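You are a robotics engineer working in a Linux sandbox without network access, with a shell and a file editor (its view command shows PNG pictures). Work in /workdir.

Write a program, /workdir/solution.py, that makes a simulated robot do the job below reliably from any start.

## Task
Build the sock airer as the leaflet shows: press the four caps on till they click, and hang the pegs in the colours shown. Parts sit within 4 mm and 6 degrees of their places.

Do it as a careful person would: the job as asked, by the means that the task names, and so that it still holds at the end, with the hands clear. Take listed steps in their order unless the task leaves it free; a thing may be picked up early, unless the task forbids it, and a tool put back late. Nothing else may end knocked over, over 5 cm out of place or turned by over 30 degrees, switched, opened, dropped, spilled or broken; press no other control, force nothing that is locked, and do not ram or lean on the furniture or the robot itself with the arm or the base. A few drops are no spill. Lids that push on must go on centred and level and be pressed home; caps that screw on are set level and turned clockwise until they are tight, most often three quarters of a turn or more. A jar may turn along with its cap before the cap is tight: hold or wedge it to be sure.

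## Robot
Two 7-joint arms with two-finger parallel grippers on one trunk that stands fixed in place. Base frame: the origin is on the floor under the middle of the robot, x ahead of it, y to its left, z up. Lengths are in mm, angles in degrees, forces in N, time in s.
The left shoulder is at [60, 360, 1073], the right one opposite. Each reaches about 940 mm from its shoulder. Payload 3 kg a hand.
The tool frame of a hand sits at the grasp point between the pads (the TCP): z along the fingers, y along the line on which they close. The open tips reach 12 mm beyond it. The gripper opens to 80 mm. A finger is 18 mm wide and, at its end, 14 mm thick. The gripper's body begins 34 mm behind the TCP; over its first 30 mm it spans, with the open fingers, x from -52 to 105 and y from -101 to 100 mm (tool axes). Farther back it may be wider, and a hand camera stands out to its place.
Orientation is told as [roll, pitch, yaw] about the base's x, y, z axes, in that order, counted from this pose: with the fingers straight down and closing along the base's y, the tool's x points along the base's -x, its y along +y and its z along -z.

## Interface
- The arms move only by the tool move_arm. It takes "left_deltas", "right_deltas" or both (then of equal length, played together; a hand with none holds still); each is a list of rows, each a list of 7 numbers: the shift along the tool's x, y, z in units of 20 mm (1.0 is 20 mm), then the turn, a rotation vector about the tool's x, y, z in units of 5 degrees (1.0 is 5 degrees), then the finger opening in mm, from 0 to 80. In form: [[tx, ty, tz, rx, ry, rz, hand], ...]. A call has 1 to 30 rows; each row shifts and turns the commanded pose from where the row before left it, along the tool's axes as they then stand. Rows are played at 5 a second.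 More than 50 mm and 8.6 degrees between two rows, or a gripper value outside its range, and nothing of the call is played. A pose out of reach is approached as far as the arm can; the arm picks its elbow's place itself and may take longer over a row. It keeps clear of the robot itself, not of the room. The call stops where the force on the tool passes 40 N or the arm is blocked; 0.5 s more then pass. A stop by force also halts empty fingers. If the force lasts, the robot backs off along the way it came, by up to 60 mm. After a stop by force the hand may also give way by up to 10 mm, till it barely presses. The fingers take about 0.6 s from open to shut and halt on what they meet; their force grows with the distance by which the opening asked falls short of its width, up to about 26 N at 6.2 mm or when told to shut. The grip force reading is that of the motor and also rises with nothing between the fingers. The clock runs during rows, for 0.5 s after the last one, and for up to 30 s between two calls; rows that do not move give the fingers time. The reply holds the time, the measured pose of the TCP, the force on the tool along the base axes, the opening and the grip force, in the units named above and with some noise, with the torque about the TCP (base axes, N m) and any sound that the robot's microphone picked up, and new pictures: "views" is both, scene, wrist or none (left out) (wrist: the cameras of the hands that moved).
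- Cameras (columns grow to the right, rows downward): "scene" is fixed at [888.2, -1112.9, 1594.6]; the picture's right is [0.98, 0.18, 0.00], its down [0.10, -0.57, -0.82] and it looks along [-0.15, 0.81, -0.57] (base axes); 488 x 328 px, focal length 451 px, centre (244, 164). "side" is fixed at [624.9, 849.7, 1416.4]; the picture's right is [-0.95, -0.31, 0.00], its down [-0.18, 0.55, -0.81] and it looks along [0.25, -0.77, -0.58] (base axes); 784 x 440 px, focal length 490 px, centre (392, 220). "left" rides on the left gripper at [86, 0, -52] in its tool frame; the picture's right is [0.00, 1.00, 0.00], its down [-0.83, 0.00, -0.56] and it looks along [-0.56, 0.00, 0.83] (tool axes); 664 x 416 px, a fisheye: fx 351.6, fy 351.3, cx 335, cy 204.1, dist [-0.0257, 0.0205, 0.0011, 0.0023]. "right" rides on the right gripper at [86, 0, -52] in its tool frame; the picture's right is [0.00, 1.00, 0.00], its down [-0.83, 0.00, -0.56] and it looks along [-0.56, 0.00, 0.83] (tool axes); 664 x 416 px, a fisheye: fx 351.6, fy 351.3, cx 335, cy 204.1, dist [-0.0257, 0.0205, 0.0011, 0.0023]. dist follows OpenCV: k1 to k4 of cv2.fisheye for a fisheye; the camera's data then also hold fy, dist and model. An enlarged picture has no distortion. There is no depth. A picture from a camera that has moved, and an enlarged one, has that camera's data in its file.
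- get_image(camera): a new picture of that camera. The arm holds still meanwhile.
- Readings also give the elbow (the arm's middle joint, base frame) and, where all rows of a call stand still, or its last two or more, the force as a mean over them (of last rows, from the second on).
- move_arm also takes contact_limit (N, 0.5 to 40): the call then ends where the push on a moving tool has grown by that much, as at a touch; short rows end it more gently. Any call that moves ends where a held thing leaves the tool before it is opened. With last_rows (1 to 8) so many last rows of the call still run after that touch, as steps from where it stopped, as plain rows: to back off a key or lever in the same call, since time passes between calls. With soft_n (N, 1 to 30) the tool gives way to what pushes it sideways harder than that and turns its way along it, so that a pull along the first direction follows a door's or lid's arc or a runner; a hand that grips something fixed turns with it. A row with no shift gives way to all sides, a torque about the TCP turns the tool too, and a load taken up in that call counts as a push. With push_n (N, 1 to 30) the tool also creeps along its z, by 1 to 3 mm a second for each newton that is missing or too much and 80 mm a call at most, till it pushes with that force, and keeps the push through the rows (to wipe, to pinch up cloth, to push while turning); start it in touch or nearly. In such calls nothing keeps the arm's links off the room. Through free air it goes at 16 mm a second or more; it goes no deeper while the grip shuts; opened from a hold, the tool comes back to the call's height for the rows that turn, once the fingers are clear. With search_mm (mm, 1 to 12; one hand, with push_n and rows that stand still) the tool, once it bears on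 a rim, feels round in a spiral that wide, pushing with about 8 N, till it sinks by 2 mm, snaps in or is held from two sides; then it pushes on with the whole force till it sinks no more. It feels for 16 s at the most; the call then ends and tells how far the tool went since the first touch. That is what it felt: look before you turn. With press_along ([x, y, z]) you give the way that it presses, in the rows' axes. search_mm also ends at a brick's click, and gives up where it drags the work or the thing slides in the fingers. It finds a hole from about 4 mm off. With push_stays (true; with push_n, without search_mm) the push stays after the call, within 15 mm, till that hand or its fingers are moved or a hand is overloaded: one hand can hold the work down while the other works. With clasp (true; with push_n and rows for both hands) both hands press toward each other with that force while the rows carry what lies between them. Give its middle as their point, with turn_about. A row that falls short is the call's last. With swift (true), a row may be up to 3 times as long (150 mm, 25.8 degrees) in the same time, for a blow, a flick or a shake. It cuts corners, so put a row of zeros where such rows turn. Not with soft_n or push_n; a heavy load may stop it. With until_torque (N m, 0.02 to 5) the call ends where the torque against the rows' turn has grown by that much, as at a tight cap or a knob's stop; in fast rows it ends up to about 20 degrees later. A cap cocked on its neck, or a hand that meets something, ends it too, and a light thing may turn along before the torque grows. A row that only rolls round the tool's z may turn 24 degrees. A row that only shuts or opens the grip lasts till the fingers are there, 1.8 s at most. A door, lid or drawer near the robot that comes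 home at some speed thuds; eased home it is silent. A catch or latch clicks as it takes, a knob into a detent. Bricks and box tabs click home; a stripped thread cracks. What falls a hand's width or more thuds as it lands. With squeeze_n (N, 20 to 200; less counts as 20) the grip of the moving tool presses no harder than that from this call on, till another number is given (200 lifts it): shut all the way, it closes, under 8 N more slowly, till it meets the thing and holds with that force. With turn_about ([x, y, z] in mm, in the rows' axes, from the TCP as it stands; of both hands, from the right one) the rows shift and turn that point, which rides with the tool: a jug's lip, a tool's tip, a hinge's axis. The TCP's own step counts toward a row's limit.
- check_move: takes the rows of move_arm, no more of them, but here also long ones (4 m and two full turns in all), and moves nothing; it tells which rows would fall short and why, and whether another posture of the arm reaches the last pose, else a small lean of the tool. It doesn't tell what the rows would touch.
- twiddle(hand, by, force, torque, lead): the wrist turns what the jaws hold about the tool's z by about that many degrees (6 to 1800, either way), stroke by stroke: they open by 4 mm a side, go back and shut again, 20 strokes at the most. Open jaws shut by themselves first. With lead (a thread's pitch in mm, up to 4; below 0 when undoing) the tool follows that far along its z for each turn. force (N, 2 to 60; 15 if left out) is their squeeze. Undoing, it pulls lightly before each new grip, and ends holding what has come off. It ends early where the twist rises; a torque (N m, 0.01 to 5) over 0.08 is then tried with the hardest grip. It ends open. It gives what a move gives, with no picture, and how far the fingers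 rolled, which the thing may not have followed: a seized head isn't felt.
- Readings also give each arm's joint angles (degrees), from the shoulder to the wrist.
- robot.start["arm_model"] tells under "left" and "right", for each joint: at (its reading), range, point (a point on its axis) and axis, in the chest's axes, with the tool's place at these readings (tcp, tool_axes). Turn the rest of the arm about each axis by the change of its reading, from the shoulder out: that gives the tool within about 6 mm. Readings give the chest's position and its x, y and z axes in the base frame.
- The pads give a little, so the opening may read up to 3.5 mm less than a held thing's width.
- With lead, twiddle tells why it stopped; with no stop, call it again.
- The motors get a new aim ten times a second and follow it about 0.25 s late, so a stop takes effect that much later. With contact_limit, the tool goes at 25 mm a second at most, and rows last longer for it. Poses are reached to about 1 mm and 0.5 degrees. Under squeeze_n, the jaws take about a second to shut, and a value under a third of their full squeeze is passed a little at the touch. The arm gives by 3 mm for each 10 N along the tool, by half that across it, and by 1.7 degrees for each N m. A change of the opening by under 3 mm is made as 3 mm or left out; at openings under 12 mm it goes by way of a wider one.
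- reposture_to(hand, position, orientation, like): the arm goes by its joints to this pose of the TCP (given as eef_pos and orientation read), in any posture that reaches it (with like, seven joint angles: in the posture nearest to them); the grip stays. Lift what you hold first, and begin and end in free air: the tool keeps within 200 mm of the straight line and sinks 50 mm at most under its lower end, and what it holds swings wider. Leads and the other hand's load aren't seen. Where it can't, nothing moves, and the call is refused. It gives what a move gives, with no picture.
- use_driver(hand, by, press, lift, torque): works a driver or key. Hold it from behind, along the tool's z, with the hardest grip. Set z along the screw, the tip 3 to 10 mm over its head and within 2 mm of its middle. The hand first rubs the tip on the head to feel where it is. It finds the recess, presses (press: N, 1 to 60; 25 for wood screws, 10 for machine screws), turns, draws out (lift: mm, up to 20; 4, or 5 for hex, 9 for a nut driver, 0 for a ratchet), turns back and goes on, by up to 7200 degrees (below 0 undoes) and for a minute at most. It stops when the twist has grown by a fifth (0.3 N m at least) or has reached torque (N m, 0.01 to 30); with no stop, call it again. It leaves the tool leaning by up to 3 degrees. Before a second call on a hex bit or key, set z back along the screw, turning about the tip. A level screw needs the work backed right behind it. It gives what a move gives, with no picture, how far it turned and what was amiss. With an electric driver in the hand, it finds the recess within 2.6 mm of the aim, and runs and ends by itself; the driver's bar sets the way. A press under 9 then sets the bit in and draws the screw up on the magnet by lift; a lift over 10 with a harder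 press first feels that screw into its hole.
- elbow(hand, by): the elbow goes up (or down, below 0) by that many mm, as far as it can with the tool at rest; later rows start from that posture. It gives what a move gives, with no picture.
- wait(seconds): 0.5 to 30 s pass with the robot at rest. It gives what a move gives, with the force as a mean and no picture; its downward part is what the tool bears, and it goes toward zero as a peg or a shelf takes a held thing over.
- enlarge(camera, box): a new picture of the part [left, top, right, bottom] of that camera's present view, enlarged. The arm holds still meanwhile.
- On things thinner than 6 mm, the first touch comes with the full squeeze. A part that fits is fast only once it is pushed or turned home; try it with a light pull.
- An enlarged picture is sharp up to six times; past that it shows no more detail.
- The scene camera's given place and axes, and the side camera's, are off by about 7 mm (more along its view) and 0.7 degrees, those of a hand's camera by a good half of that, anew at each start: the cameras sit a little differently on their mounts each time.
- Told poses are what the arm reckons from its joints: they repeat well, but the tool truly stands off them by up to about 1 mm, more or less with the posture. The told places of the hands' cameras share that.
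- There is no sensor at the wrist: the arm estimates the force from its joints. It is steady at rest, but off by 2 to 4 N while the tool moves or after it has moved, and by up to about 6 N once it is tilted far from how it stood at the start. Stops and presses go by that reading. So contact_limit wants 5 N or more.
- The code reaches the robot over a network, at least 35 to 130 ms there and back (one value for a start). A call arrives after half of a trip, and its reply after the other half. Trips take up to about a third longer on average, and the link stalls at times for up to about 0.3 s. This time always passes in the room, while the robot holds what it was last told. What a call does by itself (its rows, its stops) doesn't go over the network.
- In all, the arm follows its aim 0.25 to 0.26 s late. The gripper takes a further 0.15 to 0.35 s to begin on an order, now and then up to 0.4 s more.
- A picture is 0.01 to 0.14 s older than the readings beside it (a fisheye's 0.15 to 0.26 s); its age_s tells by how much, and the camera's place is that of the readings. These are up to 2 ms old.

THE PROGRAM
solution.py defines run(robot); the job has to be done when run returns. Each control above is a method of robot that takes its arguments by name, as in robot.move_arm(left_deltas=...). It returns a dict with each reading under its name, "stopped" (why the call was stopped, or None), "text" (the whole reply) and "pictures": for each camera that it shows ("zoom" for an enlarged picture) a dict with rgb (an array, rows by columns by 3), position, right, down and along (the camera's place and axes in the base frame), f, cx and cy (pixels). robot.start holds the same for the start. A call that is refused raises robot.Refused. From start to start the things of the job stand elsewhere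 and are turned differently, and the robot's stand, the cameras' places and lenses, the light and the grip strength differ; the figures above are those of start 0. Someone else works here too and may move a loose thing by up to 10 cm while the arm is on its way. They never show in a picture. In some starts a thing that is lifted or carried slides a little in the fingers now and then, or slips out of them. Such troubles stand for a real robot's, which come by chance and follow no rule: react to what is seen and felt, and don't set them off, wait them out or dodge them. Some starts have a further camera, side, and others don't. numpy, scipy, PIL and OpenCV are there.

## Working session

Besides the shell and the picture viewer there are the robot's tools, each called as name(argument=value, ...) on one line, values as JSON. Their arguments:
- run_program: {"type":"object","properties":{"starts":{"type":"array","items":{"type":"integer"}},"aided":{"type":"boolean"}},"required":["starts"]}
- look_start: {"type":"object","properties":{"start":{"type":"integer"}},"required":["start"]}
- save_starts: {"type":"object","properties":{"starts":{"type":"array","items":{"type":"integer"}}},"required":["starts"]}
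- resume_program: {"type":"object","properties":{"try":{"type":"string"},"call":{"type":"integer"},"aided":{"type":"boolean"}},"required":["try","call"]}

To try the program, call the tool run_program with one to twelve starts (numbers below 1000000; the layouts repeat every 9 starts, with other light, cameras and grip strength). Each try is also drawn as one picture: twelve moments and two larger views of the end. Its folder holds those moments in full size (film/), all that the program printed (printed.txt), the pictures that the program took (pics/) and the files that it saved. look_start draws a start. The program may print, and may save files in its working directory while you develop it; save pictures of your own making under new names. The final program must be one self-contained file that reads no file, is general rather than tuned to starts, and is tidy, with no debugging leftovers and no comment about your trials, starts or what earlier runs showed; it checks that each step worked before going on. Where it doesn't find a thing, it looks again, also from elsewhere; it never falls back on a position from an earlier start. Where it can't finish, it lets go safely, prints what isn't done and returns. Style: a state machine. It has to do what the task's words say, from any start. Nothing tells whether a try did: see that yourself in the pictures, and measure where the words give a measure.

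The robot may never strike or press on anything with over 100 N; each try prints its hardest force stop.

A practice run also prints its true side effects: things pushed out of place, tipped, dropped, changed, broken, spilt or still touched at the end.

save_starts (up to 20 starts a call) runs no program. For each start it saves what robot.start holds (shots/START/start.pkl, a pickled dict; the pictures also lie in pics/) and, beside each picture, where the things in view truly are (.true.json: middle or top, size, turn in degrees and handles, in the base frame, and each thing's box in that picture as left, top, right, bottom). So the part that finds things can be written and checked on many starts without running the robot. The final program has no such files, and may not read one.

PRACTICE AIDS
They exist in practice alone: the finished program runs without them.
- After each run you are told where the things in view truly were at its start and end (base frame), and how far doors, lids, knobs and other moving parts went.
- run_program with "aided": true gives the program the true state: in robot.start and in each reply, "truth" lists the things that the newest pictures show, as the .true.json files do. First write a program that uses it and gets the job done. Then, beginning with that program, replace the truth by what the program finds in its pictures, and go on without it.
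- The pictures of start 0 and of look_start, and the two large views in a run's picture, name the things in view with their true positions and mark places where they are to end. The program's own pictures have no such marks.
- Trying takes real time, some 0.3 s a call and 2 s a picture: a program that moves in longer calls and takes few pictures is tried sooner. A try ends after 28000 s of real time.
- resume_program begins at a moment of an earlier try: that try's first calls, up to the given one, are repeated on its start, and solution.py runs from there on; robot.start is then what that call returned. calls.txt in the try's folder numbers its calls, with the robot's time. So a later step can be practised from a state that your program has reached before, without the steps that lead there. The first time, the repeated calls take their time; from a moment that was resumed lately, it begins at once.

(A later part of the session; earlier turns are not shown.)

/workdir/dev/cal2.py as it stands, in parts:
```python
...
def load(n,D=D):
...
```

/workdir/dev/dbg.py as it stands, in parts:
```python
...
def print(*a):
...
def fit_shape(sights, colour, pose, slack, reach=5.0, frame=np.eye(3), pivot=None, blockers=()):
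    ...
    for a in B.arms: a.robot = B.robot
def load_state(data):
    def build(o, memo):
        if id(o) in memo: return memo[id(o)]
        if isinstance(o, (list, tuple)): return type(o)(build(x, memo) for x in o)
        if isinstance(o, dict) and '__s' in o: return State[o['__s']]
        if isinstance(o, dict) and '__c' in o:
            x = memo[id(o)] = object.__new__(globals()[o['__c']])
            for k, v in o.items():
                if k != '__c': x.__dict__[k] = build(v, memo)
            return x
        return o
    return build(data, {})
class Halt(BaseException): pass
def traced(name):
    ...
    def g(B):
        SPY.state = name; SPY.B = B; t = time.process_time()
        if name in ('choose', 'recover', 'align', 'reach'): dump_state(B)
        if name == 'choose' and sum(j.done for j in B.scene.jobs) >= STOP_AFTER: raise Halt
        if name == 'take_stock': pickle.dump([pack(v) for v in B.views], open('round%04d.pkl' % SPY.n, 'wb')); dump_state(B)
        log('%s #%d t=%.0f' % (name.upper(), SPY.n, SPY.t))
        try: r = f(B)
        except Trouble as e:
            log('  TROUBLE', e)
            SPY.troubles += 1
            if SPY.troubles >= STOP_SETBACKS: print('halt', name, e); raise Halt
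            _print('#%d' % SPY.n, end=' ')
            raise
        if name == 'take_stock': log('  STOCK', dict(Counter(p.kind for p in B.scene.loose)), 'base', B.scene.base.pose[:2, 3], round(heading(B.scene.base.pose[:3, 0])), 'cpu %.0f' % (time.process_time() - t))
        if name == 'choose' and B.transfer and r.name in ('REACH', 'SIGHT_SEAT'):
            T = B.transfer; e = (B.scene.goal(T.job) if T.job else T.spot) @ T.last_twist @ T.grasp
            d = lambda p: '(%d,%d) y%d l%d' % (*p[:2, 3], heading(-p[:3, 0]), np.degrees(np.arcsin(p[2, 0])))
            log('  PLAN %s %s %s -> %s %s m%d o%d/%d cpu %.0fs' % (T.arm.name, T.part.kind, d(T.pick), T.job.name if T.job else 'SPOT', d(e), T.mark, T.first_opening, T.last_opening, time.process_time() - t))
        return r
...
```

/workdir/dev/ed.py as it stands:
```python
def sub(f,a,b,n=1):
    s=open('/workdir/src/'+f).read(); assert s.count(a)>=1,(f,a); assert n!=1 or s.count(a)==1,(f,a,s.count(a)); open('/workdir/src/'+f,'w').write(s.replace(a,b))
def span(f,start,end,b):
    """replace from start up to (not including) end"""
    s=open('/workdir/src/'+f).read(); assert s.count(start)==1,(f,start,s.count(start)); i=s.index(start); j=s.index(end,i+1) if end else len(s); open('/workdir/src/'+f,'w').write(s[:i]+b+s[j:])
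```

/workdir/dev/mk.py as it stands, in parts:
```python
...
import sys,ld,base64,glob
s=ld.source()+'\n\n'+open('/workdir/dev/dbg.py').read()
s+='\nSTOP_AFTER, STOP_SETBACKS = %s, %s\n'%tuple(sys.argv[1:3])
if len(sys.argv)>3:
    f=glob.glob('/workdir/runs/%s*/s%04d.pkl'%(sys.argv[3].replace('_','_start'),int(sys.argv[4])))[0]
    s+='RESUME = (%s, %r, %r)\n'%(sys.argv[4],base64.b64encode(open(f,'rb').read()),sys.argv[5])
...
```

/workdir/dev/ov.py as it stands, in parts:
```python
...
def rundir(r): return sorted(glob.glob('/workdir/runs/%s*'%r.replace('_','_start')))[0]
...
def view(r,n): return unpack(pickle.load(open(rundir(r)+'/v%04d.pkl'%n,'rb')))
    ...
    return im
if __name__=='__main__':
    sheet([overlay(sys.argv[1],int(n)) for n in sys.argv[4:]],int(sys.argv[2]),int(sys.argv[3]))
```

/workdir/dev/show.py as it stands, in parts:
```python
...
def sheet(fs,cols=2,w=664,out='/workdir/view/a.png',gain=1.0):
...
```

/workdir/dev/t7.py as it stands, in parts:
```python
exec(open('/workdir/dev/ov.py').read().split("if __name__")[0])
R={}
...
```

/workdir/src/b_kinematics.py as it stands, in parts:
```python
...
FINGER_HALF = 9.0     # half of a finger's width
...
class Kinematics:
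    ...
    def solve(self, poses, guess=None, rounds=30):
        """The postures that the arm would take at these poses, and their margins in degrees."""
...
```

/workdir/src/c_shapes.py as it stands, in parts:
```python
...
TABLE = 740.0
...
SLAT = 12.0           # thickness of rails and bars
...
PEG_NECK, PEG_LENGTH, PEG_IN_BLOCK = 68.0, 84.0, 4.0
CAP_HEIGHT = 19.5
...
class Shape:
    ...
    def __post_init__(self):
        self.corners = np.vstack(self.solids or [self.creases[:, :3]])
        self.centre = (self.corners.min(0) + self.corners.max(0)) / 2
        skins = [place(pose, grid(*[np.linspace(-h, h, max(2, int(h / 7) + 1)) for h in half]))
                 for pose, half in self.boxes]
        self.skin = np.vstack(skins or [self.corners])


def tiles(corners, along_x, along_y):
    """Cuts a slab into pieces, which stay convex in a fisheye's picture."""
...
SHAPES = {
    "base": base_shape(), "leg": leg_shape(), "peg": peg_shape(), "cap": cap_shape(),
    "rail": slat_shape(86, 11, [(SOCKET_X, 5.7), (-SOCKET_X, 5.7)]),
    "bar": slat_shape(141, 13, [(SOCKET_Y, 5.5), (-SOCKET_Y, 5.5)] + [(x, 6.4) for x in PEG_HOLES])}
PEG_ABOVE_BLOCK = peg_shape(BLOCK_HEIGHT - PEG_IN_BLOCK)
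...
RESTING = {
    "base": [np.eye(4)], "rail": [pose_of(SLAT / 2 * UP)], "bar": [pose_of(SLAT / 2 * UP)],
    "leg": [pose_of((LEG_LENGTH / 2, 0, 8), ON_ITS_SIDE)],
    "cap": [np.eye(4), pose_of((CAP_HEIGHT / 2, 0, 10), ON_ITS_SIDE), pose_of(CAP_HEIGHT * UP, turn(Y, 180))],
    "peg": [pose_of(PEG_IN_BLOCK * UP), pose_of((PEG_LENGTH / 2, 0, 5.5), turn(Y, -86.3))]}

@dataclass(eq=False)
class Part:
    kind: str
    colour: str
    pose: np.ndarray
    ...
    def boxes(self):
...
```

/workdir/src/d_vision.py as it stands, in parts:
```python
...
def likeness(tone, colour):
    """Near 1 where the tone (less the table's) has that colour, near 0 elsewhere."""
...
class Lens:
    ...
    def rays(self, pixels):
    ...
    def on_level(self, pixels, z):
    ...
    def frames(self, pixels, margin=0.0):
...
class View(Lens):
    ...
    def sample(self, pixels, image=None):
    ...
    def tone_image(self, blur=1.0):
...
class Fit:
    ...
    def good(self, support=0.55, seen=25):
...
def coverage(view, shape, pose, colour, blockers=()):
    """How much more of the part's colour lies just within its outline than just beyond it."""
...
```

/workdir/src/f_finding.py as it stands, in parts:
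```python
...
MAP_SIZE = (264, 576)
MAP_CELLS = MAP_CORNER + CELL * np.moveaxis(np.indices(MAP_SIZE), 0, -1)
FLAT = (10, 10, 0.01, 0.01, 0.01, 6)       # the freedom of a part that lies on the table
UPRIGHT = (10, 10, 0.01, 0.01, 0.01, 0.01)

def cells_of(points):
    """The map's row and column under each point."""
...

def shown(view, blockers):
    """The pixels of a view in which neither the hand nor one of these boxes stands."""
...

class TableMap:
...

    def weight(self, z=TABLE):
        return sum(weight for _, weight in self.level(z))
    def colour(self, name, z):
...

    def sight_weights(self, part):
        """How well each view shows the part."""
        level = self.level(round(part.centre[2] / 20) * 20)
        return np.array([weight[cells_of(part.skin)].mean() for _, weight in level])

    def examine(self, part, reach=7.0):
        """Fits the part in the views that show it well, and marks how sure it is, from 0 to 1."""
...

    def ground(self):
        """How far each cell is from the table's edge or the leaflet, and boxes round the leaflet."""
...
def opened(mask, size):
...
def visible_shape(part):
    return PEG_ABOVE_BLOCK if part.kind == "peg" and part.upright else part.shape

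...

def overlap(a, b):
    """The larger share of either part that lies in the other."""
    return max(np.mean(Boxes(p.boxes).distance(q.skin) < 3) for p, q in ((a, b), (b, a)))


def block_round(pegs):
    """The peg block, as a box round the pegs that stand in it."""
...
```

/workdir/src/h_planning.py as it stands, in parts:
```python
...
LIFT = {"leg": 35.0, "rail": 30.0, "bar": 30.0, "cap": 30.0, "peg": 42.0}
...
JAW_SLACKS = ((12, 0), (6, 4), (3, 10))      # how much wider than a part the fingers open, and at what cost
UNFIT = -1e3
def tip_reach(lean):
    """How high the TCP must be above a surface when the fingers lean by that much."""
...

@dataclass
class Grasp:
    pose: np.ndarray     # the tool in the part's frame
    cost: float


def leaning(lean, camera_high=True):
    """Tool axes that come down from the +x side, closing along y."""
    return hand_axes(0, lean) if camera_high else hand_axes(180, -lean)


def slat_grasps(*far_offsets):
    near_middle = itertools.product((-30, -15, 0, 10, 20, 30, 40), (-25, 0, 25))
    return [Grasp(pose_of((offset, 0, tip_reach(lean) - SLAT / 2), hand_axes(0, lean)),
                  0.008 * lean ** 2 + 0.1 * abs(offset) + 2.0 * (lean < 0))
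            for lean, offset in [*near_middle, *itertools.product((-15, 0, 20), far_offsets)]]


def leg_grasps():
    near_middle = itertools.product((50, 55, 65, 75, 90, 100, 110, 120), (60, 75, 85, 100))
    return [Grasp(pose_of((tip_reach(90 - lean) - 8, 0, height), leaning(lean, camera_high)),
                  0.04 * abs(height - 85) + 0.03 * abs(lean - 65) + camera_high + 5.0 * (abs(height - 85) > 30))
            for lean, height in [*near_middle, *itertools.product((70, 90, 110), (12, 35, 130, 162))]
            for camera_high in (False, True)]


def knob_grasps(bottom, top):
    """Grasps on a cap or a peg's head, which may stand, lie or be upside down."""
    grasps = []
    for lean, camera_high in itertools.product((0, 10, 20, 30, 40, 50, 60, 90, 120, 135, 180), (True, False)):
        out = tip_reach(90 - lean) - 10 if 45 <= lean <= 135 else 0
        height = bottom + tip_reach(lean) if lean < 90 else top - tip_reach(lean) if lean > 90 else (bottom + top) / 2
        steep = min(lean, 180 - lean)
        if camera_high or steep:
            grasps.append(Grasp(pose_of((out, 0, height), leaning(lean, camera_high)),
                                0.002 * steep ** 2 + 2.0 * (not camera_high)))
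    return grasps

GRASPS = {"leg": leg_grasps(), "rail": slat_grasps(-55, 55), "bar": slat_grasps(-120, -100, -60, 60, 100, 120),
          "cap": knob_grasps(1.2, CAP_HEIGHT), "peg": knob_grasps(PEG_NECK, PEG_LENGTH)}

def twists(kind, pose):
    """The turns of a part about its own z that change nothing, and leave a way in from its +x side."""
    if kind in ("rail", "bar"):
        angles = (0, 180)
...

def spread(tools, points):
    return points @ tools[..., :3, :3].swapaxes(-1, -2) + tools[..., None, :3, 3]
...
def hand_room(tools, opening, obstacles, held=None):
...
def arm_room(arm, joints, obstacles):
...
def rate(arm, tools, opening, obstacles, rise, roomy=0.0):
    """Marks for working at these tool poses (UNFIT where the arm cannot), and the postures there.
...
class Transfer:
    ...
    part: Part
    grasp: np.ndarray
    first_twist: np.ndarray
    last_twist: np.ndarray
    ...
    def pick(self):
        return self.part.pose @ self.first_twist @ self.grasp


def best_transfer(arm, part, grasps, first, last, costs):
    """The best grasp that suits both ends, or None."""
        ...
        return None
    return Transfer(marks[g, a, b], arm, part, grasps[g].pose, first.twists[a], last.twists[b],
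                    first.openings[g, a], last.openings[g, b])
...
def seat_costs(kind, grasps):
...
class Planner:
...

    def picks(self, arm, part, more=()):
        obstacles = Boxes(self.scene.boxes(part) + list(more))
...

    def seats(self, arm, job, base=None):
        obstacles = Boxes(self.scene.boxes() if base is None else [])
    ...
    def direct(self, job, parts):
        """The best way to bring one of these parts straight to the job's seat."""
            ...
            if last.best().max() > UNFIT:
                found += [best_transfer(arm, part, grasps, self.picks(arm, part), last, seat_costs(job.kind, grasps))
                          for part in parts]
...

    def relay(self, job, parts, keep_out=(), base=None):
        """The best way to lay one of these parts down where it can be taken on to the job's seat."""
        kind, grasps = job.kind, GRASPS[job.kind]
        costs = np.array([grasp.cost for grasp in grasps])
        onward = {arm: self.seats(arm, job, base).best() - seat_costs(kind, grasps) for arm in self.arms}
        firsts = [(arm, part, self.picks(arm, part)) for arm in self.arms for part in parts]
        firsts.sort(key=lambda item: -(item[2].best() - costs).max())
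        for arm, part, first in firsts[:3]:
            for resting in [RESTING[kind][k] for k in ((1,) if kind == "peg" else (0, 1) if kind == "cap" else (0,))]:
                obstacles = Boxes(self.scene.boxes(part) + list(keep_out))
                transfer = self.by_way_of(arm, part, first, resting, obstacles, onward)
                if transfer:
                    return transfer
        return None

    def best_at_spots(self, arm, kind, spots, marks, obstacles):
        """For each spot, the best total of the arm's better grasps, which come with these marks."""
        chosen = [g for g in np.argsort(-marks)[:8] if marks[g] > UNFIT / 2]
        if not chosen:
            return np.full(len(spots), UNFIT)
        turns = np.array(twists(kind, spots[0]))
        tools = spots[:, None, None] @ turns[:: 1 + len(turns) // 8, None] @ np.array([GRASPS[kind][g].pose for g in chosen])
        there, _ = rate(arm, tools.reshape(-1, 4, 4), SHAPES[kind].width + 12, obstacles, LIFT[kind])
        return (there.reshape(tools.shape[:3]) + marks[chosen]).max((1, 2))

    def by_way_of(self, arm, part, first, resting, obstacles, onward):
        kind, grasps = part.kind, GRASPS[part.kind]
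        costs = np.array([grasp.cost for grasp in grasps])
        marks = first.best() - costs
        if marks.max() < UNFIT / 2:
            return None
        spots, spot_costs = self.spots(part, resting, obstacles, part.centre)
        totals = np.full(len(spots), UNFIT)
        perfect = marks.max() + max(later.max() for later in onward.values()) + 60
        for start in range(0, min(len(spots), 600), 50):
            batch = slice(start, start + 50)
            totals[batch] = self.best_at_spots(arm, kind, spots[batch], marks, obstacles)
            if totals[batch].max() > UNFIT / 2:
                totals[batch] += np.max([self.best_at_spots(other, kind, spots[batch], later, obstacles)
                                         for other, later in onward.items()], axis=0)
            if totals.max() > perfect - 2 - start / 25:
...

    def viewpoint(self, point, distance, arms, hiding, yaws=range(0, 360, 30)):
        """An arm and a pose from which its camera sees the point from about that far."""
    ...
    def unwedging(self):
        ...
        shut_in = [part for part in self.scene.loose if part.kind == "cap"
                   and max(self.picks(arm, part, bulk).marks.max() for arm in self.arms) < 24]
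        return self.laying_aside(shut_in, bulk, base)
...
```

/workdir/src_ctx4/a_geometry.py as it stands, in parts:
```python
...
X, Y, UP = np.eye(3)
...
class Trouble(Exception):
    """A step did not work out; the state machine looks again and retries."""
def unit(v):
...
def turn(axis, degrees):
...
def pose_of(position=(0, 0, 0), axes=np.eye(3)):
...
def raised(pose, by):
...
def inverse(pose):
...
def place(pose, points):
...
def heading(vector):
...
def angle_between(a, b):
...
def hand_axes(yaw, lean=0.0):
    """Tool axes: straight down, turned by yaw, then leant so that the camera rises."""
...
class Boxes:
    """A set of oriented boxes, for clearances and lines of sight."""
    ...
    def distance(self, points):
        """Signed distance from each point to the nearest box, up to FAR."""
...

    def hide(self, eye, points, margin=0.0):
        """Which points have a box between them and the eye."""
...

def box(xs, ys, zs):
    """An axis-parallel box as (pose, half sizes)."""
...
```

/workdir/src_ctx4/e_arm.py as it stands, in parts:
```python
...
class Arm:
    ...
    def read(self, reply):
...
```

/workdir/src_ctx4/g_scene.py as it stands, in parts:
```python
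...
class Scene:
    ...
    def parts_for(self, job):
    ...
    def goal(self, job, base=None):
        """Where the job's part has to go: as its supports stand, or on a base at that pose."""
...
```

resume_program(try="018_start4", call=93)

```text
start 4: the program ran to its end; ended at 178 s after 3 calls; force stops 0; side effects: airer leg3 is still touched; picture: runs/019_start4/film.png
truly, at the start (base frame, mm): teal airer base middle [848.0, 2.0, 758.0], turned -74.0 degrees; white airer leg middle [851.0, 219.0, 748.0], turned -96.0 degrees; white airer leg middle [849.0, 263.0, 748.0], turned -90.0 degrees; white airer leg middle [849.0, 296.0, 748.0], turned -90.0 degrees; white airer leg middle [857.0, 367.0, 748.0], turned -76.0 degrees; grey end rail middle [617.0, 312.0, 746.0], turned 12.0 degrees; wooden peg bar middle [627.0, 16.0, 746.0], turned -98.0 degrees; grey end rail middle [687.0, 285.0, 746.0], turned 9.0 degrees; wooden peg bar middle [687.0, 0.0, 746.0], turned -90.0 degrees; red dolly peg middle [824.0, -250.0, 786.0], turned -88.0 degrees; red dolly peg middle [778.0, -297.0, 786.0], turned -88.0 degrees; yellow dolly peg middle [774.0, -207.0, 786.0], turned -88.0 degrees; yellow dolly peg middle [828.0, -340.0, 786.0], turned -88.0 degrees; purple dolly peg middle [780.0, -342.0, 786.0], turned -88.0 degrees; purple dolly peg middle [822.0, -205.0, 786.0], turned -88.0 degrees; blue dolly peg middle [826.0, -295.0, 786.0], turned -88.0 degrees
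truly, at the end (base frame, mm): teal airer base middle [688.0, -3.0, 758.0], turned -90.0 degrees; white airer leg middle [851.0, 219.0, 748.0], turned -96.0 degrees; white airer leg middle [849.0, 263.0, 748.0], turned -90.0 degrees; white airer leg middle [849.0, 296.0, 748.0], turned -90.0 degrees; white airer leg middle [760.0, -132.0, 853.0], turned -90.0 degrees; grey end rail middle [617.0, 312.0, 746.0], turned 12.0 degrees; wooden peg bar middle [770.0, -491.0, 746.0], turned -150.0 degrees; grey end rail middle [687.0, 285.0, 746.0], turned 9.0 degrees; wooden peg bar middle [840.0, -525.0, 746.0], turned -150.0 degrees; red dolly peg middle [824.0, -250.0, 786.0], turned -88.0 degrees; red dolly peg middle [778.0, -297.0, 786.0], turned -88.0 degrees; yellow dolly peg middle [774.0, -207.0, 786.0], turned -88.0 degrees; yellow dolly peg middle [828.0, -340.0, 786.0], turned -88.0 degrees; purple dolly peg middle [780.0, -342.0, 786.0], turned -88.0 degrees; purple dolly peg middle [822.0, -205.0, 786.0], turned -88.0 degrees; blue dolly peg middle [826.0, -295.0, 786.0], turned -88.0 degrees
[ 751.7 -131.4  857.1]
12 [ 751.7 -131.7  857.6] [-1.2, -1.5, -0.1] True
12 [ 751.8 -131.6  831.9] [-1.1, -0.6, 0.5] False
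```

resume_program(try="018_start1", call=167)

```text
start 1: the program ran to its end; ended at 327 s after 2 calls; force stops 0; side effects: airer leg3 is still touched; picture: runs/020_start1/film.png
truly, at the start (base frame, mm): teal airer base middle [848.0, 16.0, 758.0], turned -102.0 degrees; white airer leg middle [843.0, 221.0, 748.0], turned -87.0 degrees; white airer leg middle [830.0, 260.0, 748.0], turned -90.0 degrees; white airer leg middle [818.0, 305.0, 748.0], turned -86.0 degrees; white airer leg middle [825.0, 387.0, 748.0], turned -95.0 degrees; grey end rail middle [625.0, 284.0, 746.0], turned -2.0 degrees; wooden peg bar middle [640.0, -95.0, 746.0], turned -93.0 degrees; grey end rail middle [678.0, 301.0, 746.0], turned 0.0 degrees; wooden peg bar middle [687.0, 0.0, 746.0], turned -90.0 degrees; red dolly peg middle [875.0, -291.0, 786.0], turned -104.0 degrees; red dolly peg middle [818.0, -323.0, 786.0], turned -104.0 degrees; yellow dolly peg middle [839.0, -236.0, 786.0], turned -104.0 degrees; yellow dolly peg middle [854.0, -378.0, 786.0], turned -104.0 degrees; purple dolly peg middle [807.0, -367.0, 786.0], turned -104.0 degrees; purple dolly peg middle [886.0, -247.0, 786.0], turned -104.0 degrees; blue dolly peg middle [864.0, -335.0, 786.0], turned -104.0 degrees
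truly, at the end (base frame, mm): teal airer base middle [689.0, 10.0, 758.0], turned -90.0 degrees; white airer leg middle [843.0, 221.0, 748.0], turned -87.0 degrees; white airer leg middle [830.0, 260.0, 748.0], turned -90.0 degrees; white airer leg middle [762.0, -118.0, 852.0], turned -90.0 degrees; white airer leg middle [616.0, -117.0, 855.0], turned 180.0 degrees; grey end rail middle [625.0, 284.0, 746.0], turned -2.0 degrees; wooden peg bar middle [769.0, -490.0, 746.0], turned -180.0 degrees; grey end rail middle [678.0, 301.0, 746.0], turned 0.0 degrees; wooden peg bar middle [771.0, -560.0, 746.0], turned -180.0 degrees; red dolly peg middle [875.0, -291.0, 786.0], turned -104.0 degrees; red dolly peg middle [818.0, -323.0, 786.0], turned -104.0 degrees; yellow dolly peg middle [839.0, -236.0, 786.0], turned -104.0 degrees; yellow dolly peg middle [854.0, -378.0, 786.0], turned -104.0 degrees; purple dolly peg middle [807.0, -367.0, 786.0], turned -104.0 degrees; purple dolly peg middle [886.0, -247.0, 786.0], turned -104.0 degrees; blue dolly peg middle [864.0, -335.0, 786.0], turned -104.0 degrees
[ 616.4 -109.4  856.7]
12 [ 616.4 -109.4  832.4] [-0.2, -0.2, 2.5] False
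```

```bash
cd /workdir/dev; python3 - <<'E'
from ed import *
A,C,D,E_,F,G,H,I='a_geometry.py','c_shapes.py','d_vision.py','e_arm.py','f_finding.py','g_scene.py','h_planning.py','i_builder.py'
span(A,'    def hide(self','def box(xs','''    def first_hit(self, eye, rays, margin=0.0):
        """How far each ray runs from the eye before it meets a box."""
        nearest = np.full(len(rays), 1e4)
        for pose, half in zip(self.poses, self.halves + margin):
            start, ray = (eye - pose[:3, 3]) @ pose[:3, :3], rays @ pose[:3, :3] + 1e-12
            a, b = (-half - start) / ray, (half - start) / ray
            enter, leave = np.minimum(a, b).max(1), np.maximum(a, b).min(1)
            nearest = np.where((enter < leave) & (leave > 0), np.minimum(enter, nearest), nearest)
        return nearest

    def hide(self, eye, points, margin=0.0):
        """Which points have a box between them and the eye."""
        return self.first_hit(eye, unit(points - eye), margin) < np.linalg.norm(points - eye, axis=1) - 1.5 * margin


''')
sub(C,'''        self.skin = np.vstack(skins or [self.corners])
''','''        self.skin = np.vstack(skins or [self.corners])
        self.length = np.ptp(self.corners[:, self.axis])
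        self.core = self.centre + np.outer(np.linspace(-0.45, 0.45, 19), self.length * np.eye(3)[self.axis])
''')
sub(C,'''    pose: np.ndarray

    @property
    def shape''','''    pose: np.ndarray
    askew: bool = False      # it has fallen on something, and is not level on the table

    @property
    def shape''')
span(F,'def shown(view','    def weight(self','''class Sight:
    """A view's tones, and how far it sees before the hand or a known thing is in the way."""

    def __init__(self, view, blockers):
        self.view, self.tone = view, view.tone_image(0.7)
        pixels = np.dstack(np.meshgrid(*[np.arange(1, n, 3) for n in view.size]))
        self.rays = view.rays(pixels)
        self.range = self.range_to(view.hand + list(blockers))

    def range_to(self, boxes):
        hits = Boxes(boxes).first_hit(self.view.eye, self.rays.reshape(-1, 3), 1.5)
        return hits.reshape(self.rays.shape[:2]).astype(np.float32)

    def at(self, image, pixels):
        """The nearest values in an image of any scale."""
        columns, rows = np.moveaxis(np.clip((pixels + 0.5) / self.view.size, 0, 0.9999), -1, 0)
        return image[(rows * image.shape[0]).astype(int), (columns * image.shape[1]).astype(int)]

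    def sees(self, points, pixels):
        in_front = np.linalg.norm(points - self.view.eye, axis=-1) < self.at(self.range, pixels) + 2
        return in_front & self.view.frames(pixels, 1)

    def weight(self, points, pixels):
        """How much this view's word counts at these points."""
        offsets = self.view.eye - points
        return self.sees(points, pixels) * (400 * np.maximum(offsets[..., 2], 0) / np.sum(offsets ** 2, axis=-1)) ** 3


class TableMap:
    """The table as seen from straight above, put together from several views."""

    def __init__(self, views, blockers=()):
        self.views, self.blockers = views, list(blockers)
        self.sights = [Sight(view, blockers) for view in views]
        self.levels = {}
        self.seen = self.weight() > 1e-3
        self.bare = opened(self.seen & (self.colour("table", TABLE) > 0.3), 9)
        if not self.bare.any():
            raise Trouble("the table is not in view")
        _, labels = cv2.connectedComponents(opened(self.bare | ~self.seen, 5))
        self.bare &= labels == np.bincount(labels[self.bare > 0]).argmax()
        self.table = cv2.fillConvexPoly(np.zeros(MAP_SIZE, np.uint8), cv2.convexHull(cv2.findNonZero(self.bare)), 1)

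    def level(self, z):
        """For each view, the tones on this level and how much they count."""
        if z not in self.levels:
            points = np.dstack([MAP_CELLS, np.full(MAP_SIZE, z)])
            self.levels[z] = []
            for sight in self.sights:
                pixels = sight.view.pixels(points)
                tone, weight = sight.view.sample(pixels, sight.tone), sight.weight(points, pixels)
                self.levels[z].append((tone, weight.astype(np.float32)))
        return self.levels[z]

''')
span(F,'    def sight_weights','    def examine','''    def sight_weights(self, part):
        """How well each view shows the part."""
        return np.array([sight.weight(part.skin, sight.view.pixels(part.skin)).mean() for sight in self.sights])

''')
sub(F,'''    def ground(self):''','''    def cloud(self, colour, known):
        """The points in space that have this colour in every view that shows them, known parts aside."""
        cells = MAP_CELLS[::2, ::2][self.table[::2, ::2] > 0]
        heights = TABLE + np.arange(4, 240, 6)
        points = np.c_[np.repeat(cells, len(heights), axis=0), np.tile(heights, len(cells))]
        votes = np.zeros(len(points), int)
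        for sight in self.sights:
            pixels = sight.view.pixels(points)
            alike = sight.at(cv2.dilate(likeness(sight.tone, colour), np.ones((3, 3), np.uint8)), pixels) > 0.3
            over_table = self.table[cells_of(sight.view.on_level(sight.view.pixels(sight.view.eye + sight.rays), TABLE))]
            telling = sight.at(over_table & (sight.range_to(known) > 2e3), pixels)
            seen = sight.sees(points, pixels)
            points, votes = points[alike | ~seen], (votes + (seen & telling))[alike | ~seen]
        return points[votes >= 2]

    def free_guesses(self, kind, points):
        """Poses of a part along the line that runs through most of these points."""
        shape, chance = SHAPES[kind], np.random.default_rng(0)
        points = chance.permutation(points)[:1500]
        starts, ends = chance.choice(points, (2, 600))
        ways, offsets = unit(ends - starts), points - ((starts + ends) / 2)[:, None]
        along = np.einsum("kna,ka->kn", offsets, ways)
        within = (np.sum(offsets ** 2, axis=2) - along ** 2 < (shape.width / 2 + 3) ** 2) & (np.abs(along) < shape.length / 2)
        inliers = points[within[np.argmax(within.sum(1) * np.any(ways, axis=1))]]
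        if len(inliers) < 5:
            return []
        centre = inliers.mean(0)
        way = np.linalg.svd(inliers - centre, full_matrices=False)[2][0]
        along = (points - centre) @ way
        along = along[np.sum((points - centre) ** 2, axis=1) - along ** 2 < (shape.width / 2 + 3) ** 2]
        low, high = np.percentile(along[np.abs(along) < shape.length], (1, 99))
        middles = {round(at / 8) * 8 for at in (low + shape.length / 2, (low + high) / 2, high - shape.length / 2)}
        lying = RESTING[kind][kind in ("cap", "peg")][:3, :3]
        level = turn(UP, heading(way)) @ turn(Y, angle_between(way, UP) - 90)
        spins = ([turn(X, roll) for roll in (0, -35, 35, 90)] if kind in ("rail", "bar") else
                 [turn(UP, end) @ turn(X, roll) for end in (0, 180) for roll in ((0, 45) if kind == "leg" else (0,))])
        return [pose_of(centre + middle * way, level @ spin @ lying) @ pose_of(-shape.centre)
                for middle in middles for spin in spins]

    def examine_in_space(self, part, slack):
        """Fits the part in its best views at once, which tells its height too, and marks it."""
        weights = self.sight_weights(part)
        views = [self.views[k] for k in np.argsort(-weights)[:4] if weights[k] > 0.05 * weights.max()]
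        if len(views) < 2:
            return 0.0
        shape = part.shape if part.askew else visible_shape(part)
        part.pose = fit_shape([(view, shape) for view in views], part.colour, part.pose, slack, 10,
                              blockers=self.blockers).pose
        fits = [fit_shape([(view, shape)], part.colour, part.pose, (0.5, 0.5, 0.5, 0.2, 0.2, 0.2), 1.5,
                          blockers=self.blockers) for view in views]
        marks = [fit.support + coverage(view, shape, part.pose, part.colour, self.blockers) for view, fit in zip(views, fits)]
        return np.average(marks, weights=[fit.seen + 1e-9 for fit in fits]) / 2

    def ground(self):''')
sub(F,'UPRIGHT = (10','FREE = (10, 10, 10, 8, 8, 8)\nUPRIGHT = (10')
span(F,'def overlap','def block_round','''def overlap(a, b):
    """The larger share of either part that lies in the other."""
    return max(np.mean(Boxes(p.boxes).distance(place(q.pose, q.shape.core)) < 2.5) for p, q in ((a, b), (b, a)))


''')
sub(F,'return PEG_ABOVE_BLOCK if part.kind == "peg" and part.upright else part.shape','return PEG_ABOVE_BLOCK if part.kind == "peg" and part.upright and not part.askew else part.shape')

# ---- planning
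sub(H,'''    cost: float

''','''    cost: float
    width: float = None  # of the part there, if that is not its full width

''')
sub(H,'''

def twists(kind''','''# More grasps for parts in awkward places; they only serve to lay a part down elsewhere.
SPARE_GRASPS = {
    "leg": side_grasps(8, (37, 45, 130, 140), (35, 60, 85, 110, 135, 160)),
    "rail": slat_grasps((-45, 50), (-50, -25, 0, 25, 50)), "bar": slat_grasps((-45, 50), (-90, -45, 0, 45, 90)),
    "cap": [Grasp(pose_of(CAP_HEIGHT / 2 * UP, turn(X, 90)) @ grasp.pose, grasp.cost + 2)
            for grasp in side_grasps(10, (40, 60, 90, 120, 140), (0,))],
    "peg": [Grasp(grasp.pose, grasp.cost, 11.8) for grasp in side_grasps(6, (38, 50, 70, 90, 110, 130, 142), (20, 38, 54))]}
SKEWS = (0, 25, -25, 50, -50)       # jaws that shut askew turn a lying part into line


def twists(kind''')
span(H,'def slat_grasps','def knob_grasps','''def slat_grasps(leans, offsets):
    return [Grasp(pose_of((offset, 0, tip_reach(lean) - SLAT / 2), hand_axes(0, lean)),
                  0.008 * lean ** 2 + 0.1 * abs(offset) + 2.0 * (lean < 0))
            for lean, offset in itertools.product(leans, offsets)]


def side_grasps(radius, leans, heights):
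    """Grasps across a leg or shank; the lean counts from its axis."""
    return [Grasp(pose_of((tip_reach(90 - lean) - radius, 0, height), leaning(lean, camera_high)),
                  0.04 * abs(height - 85) + 0.03 * abs(lean - 65) + camera_high + 5.0 * (abs(height - 85) > 30))
            for lean, height, camera_high in itertools.product(leans, heights, (False, True))]


''')
span(H,'GRASPS = {"leg": leg_grasps()','# More grasps','''NEAR_MIDDLE = slat_grasps((-30, -15, 0, 10, 20, 30, 40), (-25, 0, 25))
GRASPS = {
    "leg": (side_grasps(8, (50, 55, 65, 75, 90, 100, 110, 120), (60, 75, 85, 100))
            + side_grasps(8, (70, 90, 110), (12, 35, 130, 162))),
    "rail": NEAR_MIDDLE + slat_grasps((-15, 0, 20), (-55, 55)),
    "bar": NEAR_MIDDLE + slat_grasps((-15, 0, 20), (-120, -100, -60, 60, 100, 120)),
    "cap": knob_grasps(1.2, CAP_HEIGHT), "peg": knob_grasps(PEG_NECK, PEG_LENGTH)}

''')
span(H,'def twists(kind','def spread','''def is_lying(kind, pose):
    return kind in ("rail", "bar") or abs(pose[2, 2]) < 0.7


def twists(kind, pose):
    """The turns of a part about itself that change nothing, and leave a way in for the grasps."""
    up = pose[2, :3]
    if kind in ("rail", "bar"):
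        return np.array([pose_of(axes=turn(X, heading((up[2], -up[1]))) @ turn(UP, angle)) for angle in (0, 180)])
    angles = (heading(up),) if is_lying(kind, pose) else range(0, 360, 90 if kind == "leg" else 15)
    return np.array([pose_of(axes=turn(UP, angle)) for angle in angles])


''')
span(H,'@dataclass\nclass Holds','@dataclass\nclass Transfer','''@dataclass
class Holds:
    """The ways of one arm to hold a part at one pose, by grasp and twist."""
    grasps: list
    twists: np.ndarray
    marks: np.ndarray
    postures: np.ndarray
    openings: np.ndarray

    def best(self):
        return self.marks.max(1)

    @property
    def costs(self):
        return np.array([grasp.cost for grasp in self.grasps])


def holds_at(arm, kind, pose, grasps, obstacles, rise, skew=0):
    grips = np.array([grasp.pose for grasp in grasps])[:, None]
    tools = pose @ twists(kind, pose) @ grips
    tools[..., :3, :3] = turn(UP, skew) @ tools[..., :3, :3]
    in_line, size = tools @ np.linalg.inv(grips), tools.shape[:2]
    width = (SHAPES[kind].width + 2 * FINGER_HALF * abs(np.sin(np.radians(skew)))) / np.cos(np.radians(skew))
    marks, postures, openings = np.full(size, UNFIT), np.zeros((*size, 7)), np.zeros(size)
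    for slack, cost in JAW_SLACKS:
        if marks.max() < 27:
            tried, tried_postures = rate(arm, tools.reshape(-1, 4, 4), width + slack, obstacles, rise)
            better = tried.reshape(size) - cost > marks
            marks[better], postures[better] = tried[better.ravel()] - cost, tried_postures[better.ravel()]
            openings[better] = width + slack
    if skew:
        marks[obstacles.distance(spread(in_line, SHAPES[kind].core)).min(-1) < 4] = UNFIT
    return Holds(grasps, inverse(pose) @ in_line, marks, postures, openings)


''')
sub(H,'''    grasp: np.ndarray
    first_twist''','''    grasp: Grasp
    first_twist''')
sub(H,'self.part.pose @ self.first_twist @ self.grasp','self.part.pose @ self.first_twist @ self.grasp.pose')
sub(H,'def best_transfer(arm, part, grasps, first','def best_transfer(arm, part, first')
sub(H,'grasps[g].pose, first.twists[a], last.twists[b],','first.grasps[g], first.twists[g, a], last.twists[g, b],')
span(H,'    def picks(self','    def seats','''    def picks(self, arm, part, grasps, skew=0, more=()):
        obstacles = Boxes(self.scene.boxes(part) + list(more))
        return holds_at(arm, part.kind, part.pose, grasps, obstacles, LIFT[part.kind], skew)

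''')
sub(H,'best_transfer(arm, part, grasps, self.picks(arm, part), last,','best_transfer(arm, part, self.picks(arm, part, grasps), last,')
sub(H,'self.picks(arm, part, bulk).marks','self.picks(arm, part, GRASPS["cap"], more=bulk).marks')
span(H,'    def relay(self','    def viewpoint','''    def relay(self, job, parts, keep_out=(), base=None):
        """The best way to lay one of these parts down where it can be taken on to the job's seat."""
        kind = job.kind
        onward = {arm: self.seats(arm, job, base).best() - seat_costs(kind, GRASPS[kind]) for arm in self.arms}
        attempts = [(GRASPS[kind], 0)] + [(GRASPS[kind] + SPARE_GRASPS[kind], skew) for skew in SKEWS]
        for grasps, skew in attempts:
            firsts = [(arm, part, self.picks(arm, part, grasps, skew))
                      for arm in self.arms for part in parts if not skew or is_lying(kind, part.pose)]
            firsts.sort(key=lambda item: -(item[2].best() - item[2].costs).max())
            for (arm, part, first), resting in itertools.product(firsts[:3], LAID_DOWN[kind]):
                obstacles = Boxes(self.scene.boxes(part) + list(keep_out))
                transfer = self.by_way_of(arm, part, first, resting, obstacles, onward)
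                if transfer:
                    return transfer
        return None

    def best_at_spots(self, arm, kind, spots, grasps, marks, obstacles):
        """For each spot, the best total of the arm's better grasps, which come with these marks."""
        turns = twists(kind, spots[0])
        turns, grips = turns[:: 1 + len(turns) // 8, None], np.array([grasp.pose for grasp in grasps])
        opening = SHAPES[kind].width + 12
        possible = hand_room(spots[0] @ turns @ grips, opening, Boxes([])).max(0) > 0
        chosen = [g for g in np.argsort(-marks) if marks[g] > UNFIT / 2 and possible[g]][:8]
        if not chosen:
            return np.full(len(spots), UNFIT)
        tools = spots[:, None, None] @ turns @ grips[chosen]
        there, _ = rate(arm, tools.reshape(-1, 4, 4), opening, obstacles, LIFT[kind])
        return (there.reshape(tools.shape[:3]) + marks[chosen]).max((1, 2))

    def by_way_of(self, arm, part, first, resting, obstacles, onward):
        kind, marks = part.kind, first.best() - first.costs
        if marks.max() < UNFIT / 2:
            return None
        spots, spot_costs = self.spots(part, resting, obstacles, part.centre)
        totals = np.full(len(spots), UNFIT)
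        perfect = marks.max() + max(later.max() for later in onward.values()) + 60
        for start in range(0, min(len(spots), 600), 50):
            batch = slice(start, start + 50)
            totals[batch] = self.best_at_spots(arm, kind, spots[batch], first.grasps, marks, obstacles)
            if totals[batch].max() > UNFIT / 2:
                totals[batch] += np.max([self.best_at_spots(other, kind, spots[batch], GRASPS[kind], later, obstacles)
                                         for other, later in onward.items()], axis=0)
            if totals.max() > perfect - 2 - start / 25:
                break
        if not len(spots) or totals.max() < UNFIT / 2:
            return None
        spot = spots[np.argmax(totals - spot_costs)]
        last = holds_at(arm, kind, spot, first.grasps, obstacles, LIFT[kind])
        transfer = best_transfer(arm, part, first, last, first.costs)
        if transfer:
            transfer.spot = spot
        return transfer

''')
sub(C,'''

@dataclass(eq=False)
class Part''','''LAID_DOWN = {**RESTING, "cap": RESTING["cap"][:2], "peg": RESTING["peg"][1:]}


@dataclass(eq=False)
class Part''')
E
cat > st.py <<'E'
"""offline access to dumped states"""
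exec(open('/workdir/dev/ov.py').read().split("if __name__")[0])
import time
_s=open('/workdir/dev/dbg.py').read(); exec(_s[_s.index('def load_state'):_s.index('class Halt')])
def state(r,n): return load_state(pickle.load(open(rundir(r)+'/s%04d.pkl'%n,'rb')))
def dsc(p): return '(%d,%d,%d) y%d l%d'%(*p[:3,3],heading(-p[:3,0]),np.degrees(np.arcsin(p[2,0])))
def plan(B,T):
    if not T: return None
    e=(B.scene.goal(T.job) if T.job else T.spot)@T.last_twist@T.grasp.pose
    return '%s %s %s -> %s %s m%d o%d/%d'%(T.arm.name,T.part.kind,dsc(T.pick),T.job.name if T.job else 'SPOT',dsc(e),T.mark,T.first_opening,T.last_opening)
E
cat > t8.py <<'E'
exec(open('/workdir/dev/st.py').read())
for r,n in (('018_2',562),('018_23',199)):
    B=state(r,n); job=next(j for j in B.scene.jobs if not j.done); P=B.scene.parts_for(job); print([(p.centre,p.pose[:3,2]) for p in P])
    for k in range(3):
        t=time.time(); T=B.planner.direct(job,P) or B.planner.relay(job,P); print(plan(B,T),'%.0fs'%(time.time()-t))
        if not T or T.job: break
        T.part.pose=T.spot
E
python3 t8.py
```

```text
[(array([ 871.62, -129.38,  748.21]), array([0.61, 0.79, 0.06]))]
None 1s
[(array([884.87, 430.95, 748.  ]), array([0., 1., 0.]))]
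left leg (884,434,756) y-115 l50 -> SPOT (805,424,756) y-90 l50 m49 o38/28 1s
left leg (805,389,756) y89 l34 -> near left leg (612,138,821) y-89 l-55 m57 o28/28 0s
```

```bash
cd /workdir/dev; cat > t9.py <<'E'
exec(open('/workdir/dev/st.py').read())
from scipy import ndimage
B=state('018_8',594); S=B.scene; S.loose=[]; S.block=[]
base=S.base.pose
def scene(npegs):
    parts=[S.base]+[Part(j.kind,j.colour,base@j.seat) for j in S.jobs[:12+npegs]]
    return Boxes([b for p in parts for b in p.boxes])
xs,ys,yaws=np.arange(-200,161,8),np.arange(-280,281,8),np.arange(-120,121,10)
ims=[]
for npegs in (0,4,7):
  ob=scene(npegs); tot=np.zeros((len(xs),len(ys),len(yaws)),bool)
  for lean in (40,48,56):
    t=time.time(); z=TABLE+6+tip_reach(lean)
    P=np.array([pose_of((0,0,z),hand_axes(y,lean)) for y in yaws]); T=np.tile(P,(len(xs),len(ys),1,1,1)); T[...,:2,3]=base[:2,3]+np.moveaxis(np.meshgrid(xs,ys,indexing='ij'),0,-1)[:,:,None]
    hi=np.array([hand_room(raised(Tx,14),30,ob)>1 for Tx in T]); lo=np.array([hand_room(Tx,30,ob)>0 for Tx in T])
    ok=np.zeros_like(hi)
    for arm in B.arms:
        k=np.argwhere(hi); q,m=arm.kinematics.solve(raised(T[hi],14),rounds=14); good=np.zeros_like(hi); good[hi]=(m>0)&(arm_room(arm,q,ob)>0)
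        lab,_=ndimage.label(good); out=np.unique(np.r_[lab[0].ravel(),lab[:,0].ravel(),lab[:,-1].ravel()]); ok|=np.isin(lab,out[out>0])&lo
    tot|=ok; inner=np.ix_(np.abs(xs)<84,np.abs(ys)<140); print(npegs,lean,'%.2f'%ok.any(2)[inner].mean(),'%.0fs'%(time.time()-t),flush=True)
  print(npegs,'any %.2f'%tot.any(2)[inner].mean())
  im=cv2.applyColorMap(np.clip(tot.sum(2)*20,0,255).astype(np.uint8),cv2.COLORMAP_JET); im[~tot.any(2)]=0; im=cv2.resize(im,None,fx=8,fy=8,interpolation=0)
  cv2.rectangle(im,(284-148,204-93),(284+148,204+93),(255,255,255)); ims.append(im[::-1,::-1].copy())
sheet(ims,3,480)
E
timeout 570 python3 t9.py
```

```text
0 40 0.02 12s
0 48 0.04 12s
0 56 0.05 13s
0 any 0.05
4 40 0.02 14s
4 48 0.04 14s
4 56 0.05 14s
4 any 0.05
7 40 0.02 15s
7 48 0.04 16s
7 56 0.05 16s
7 any 0.05
```

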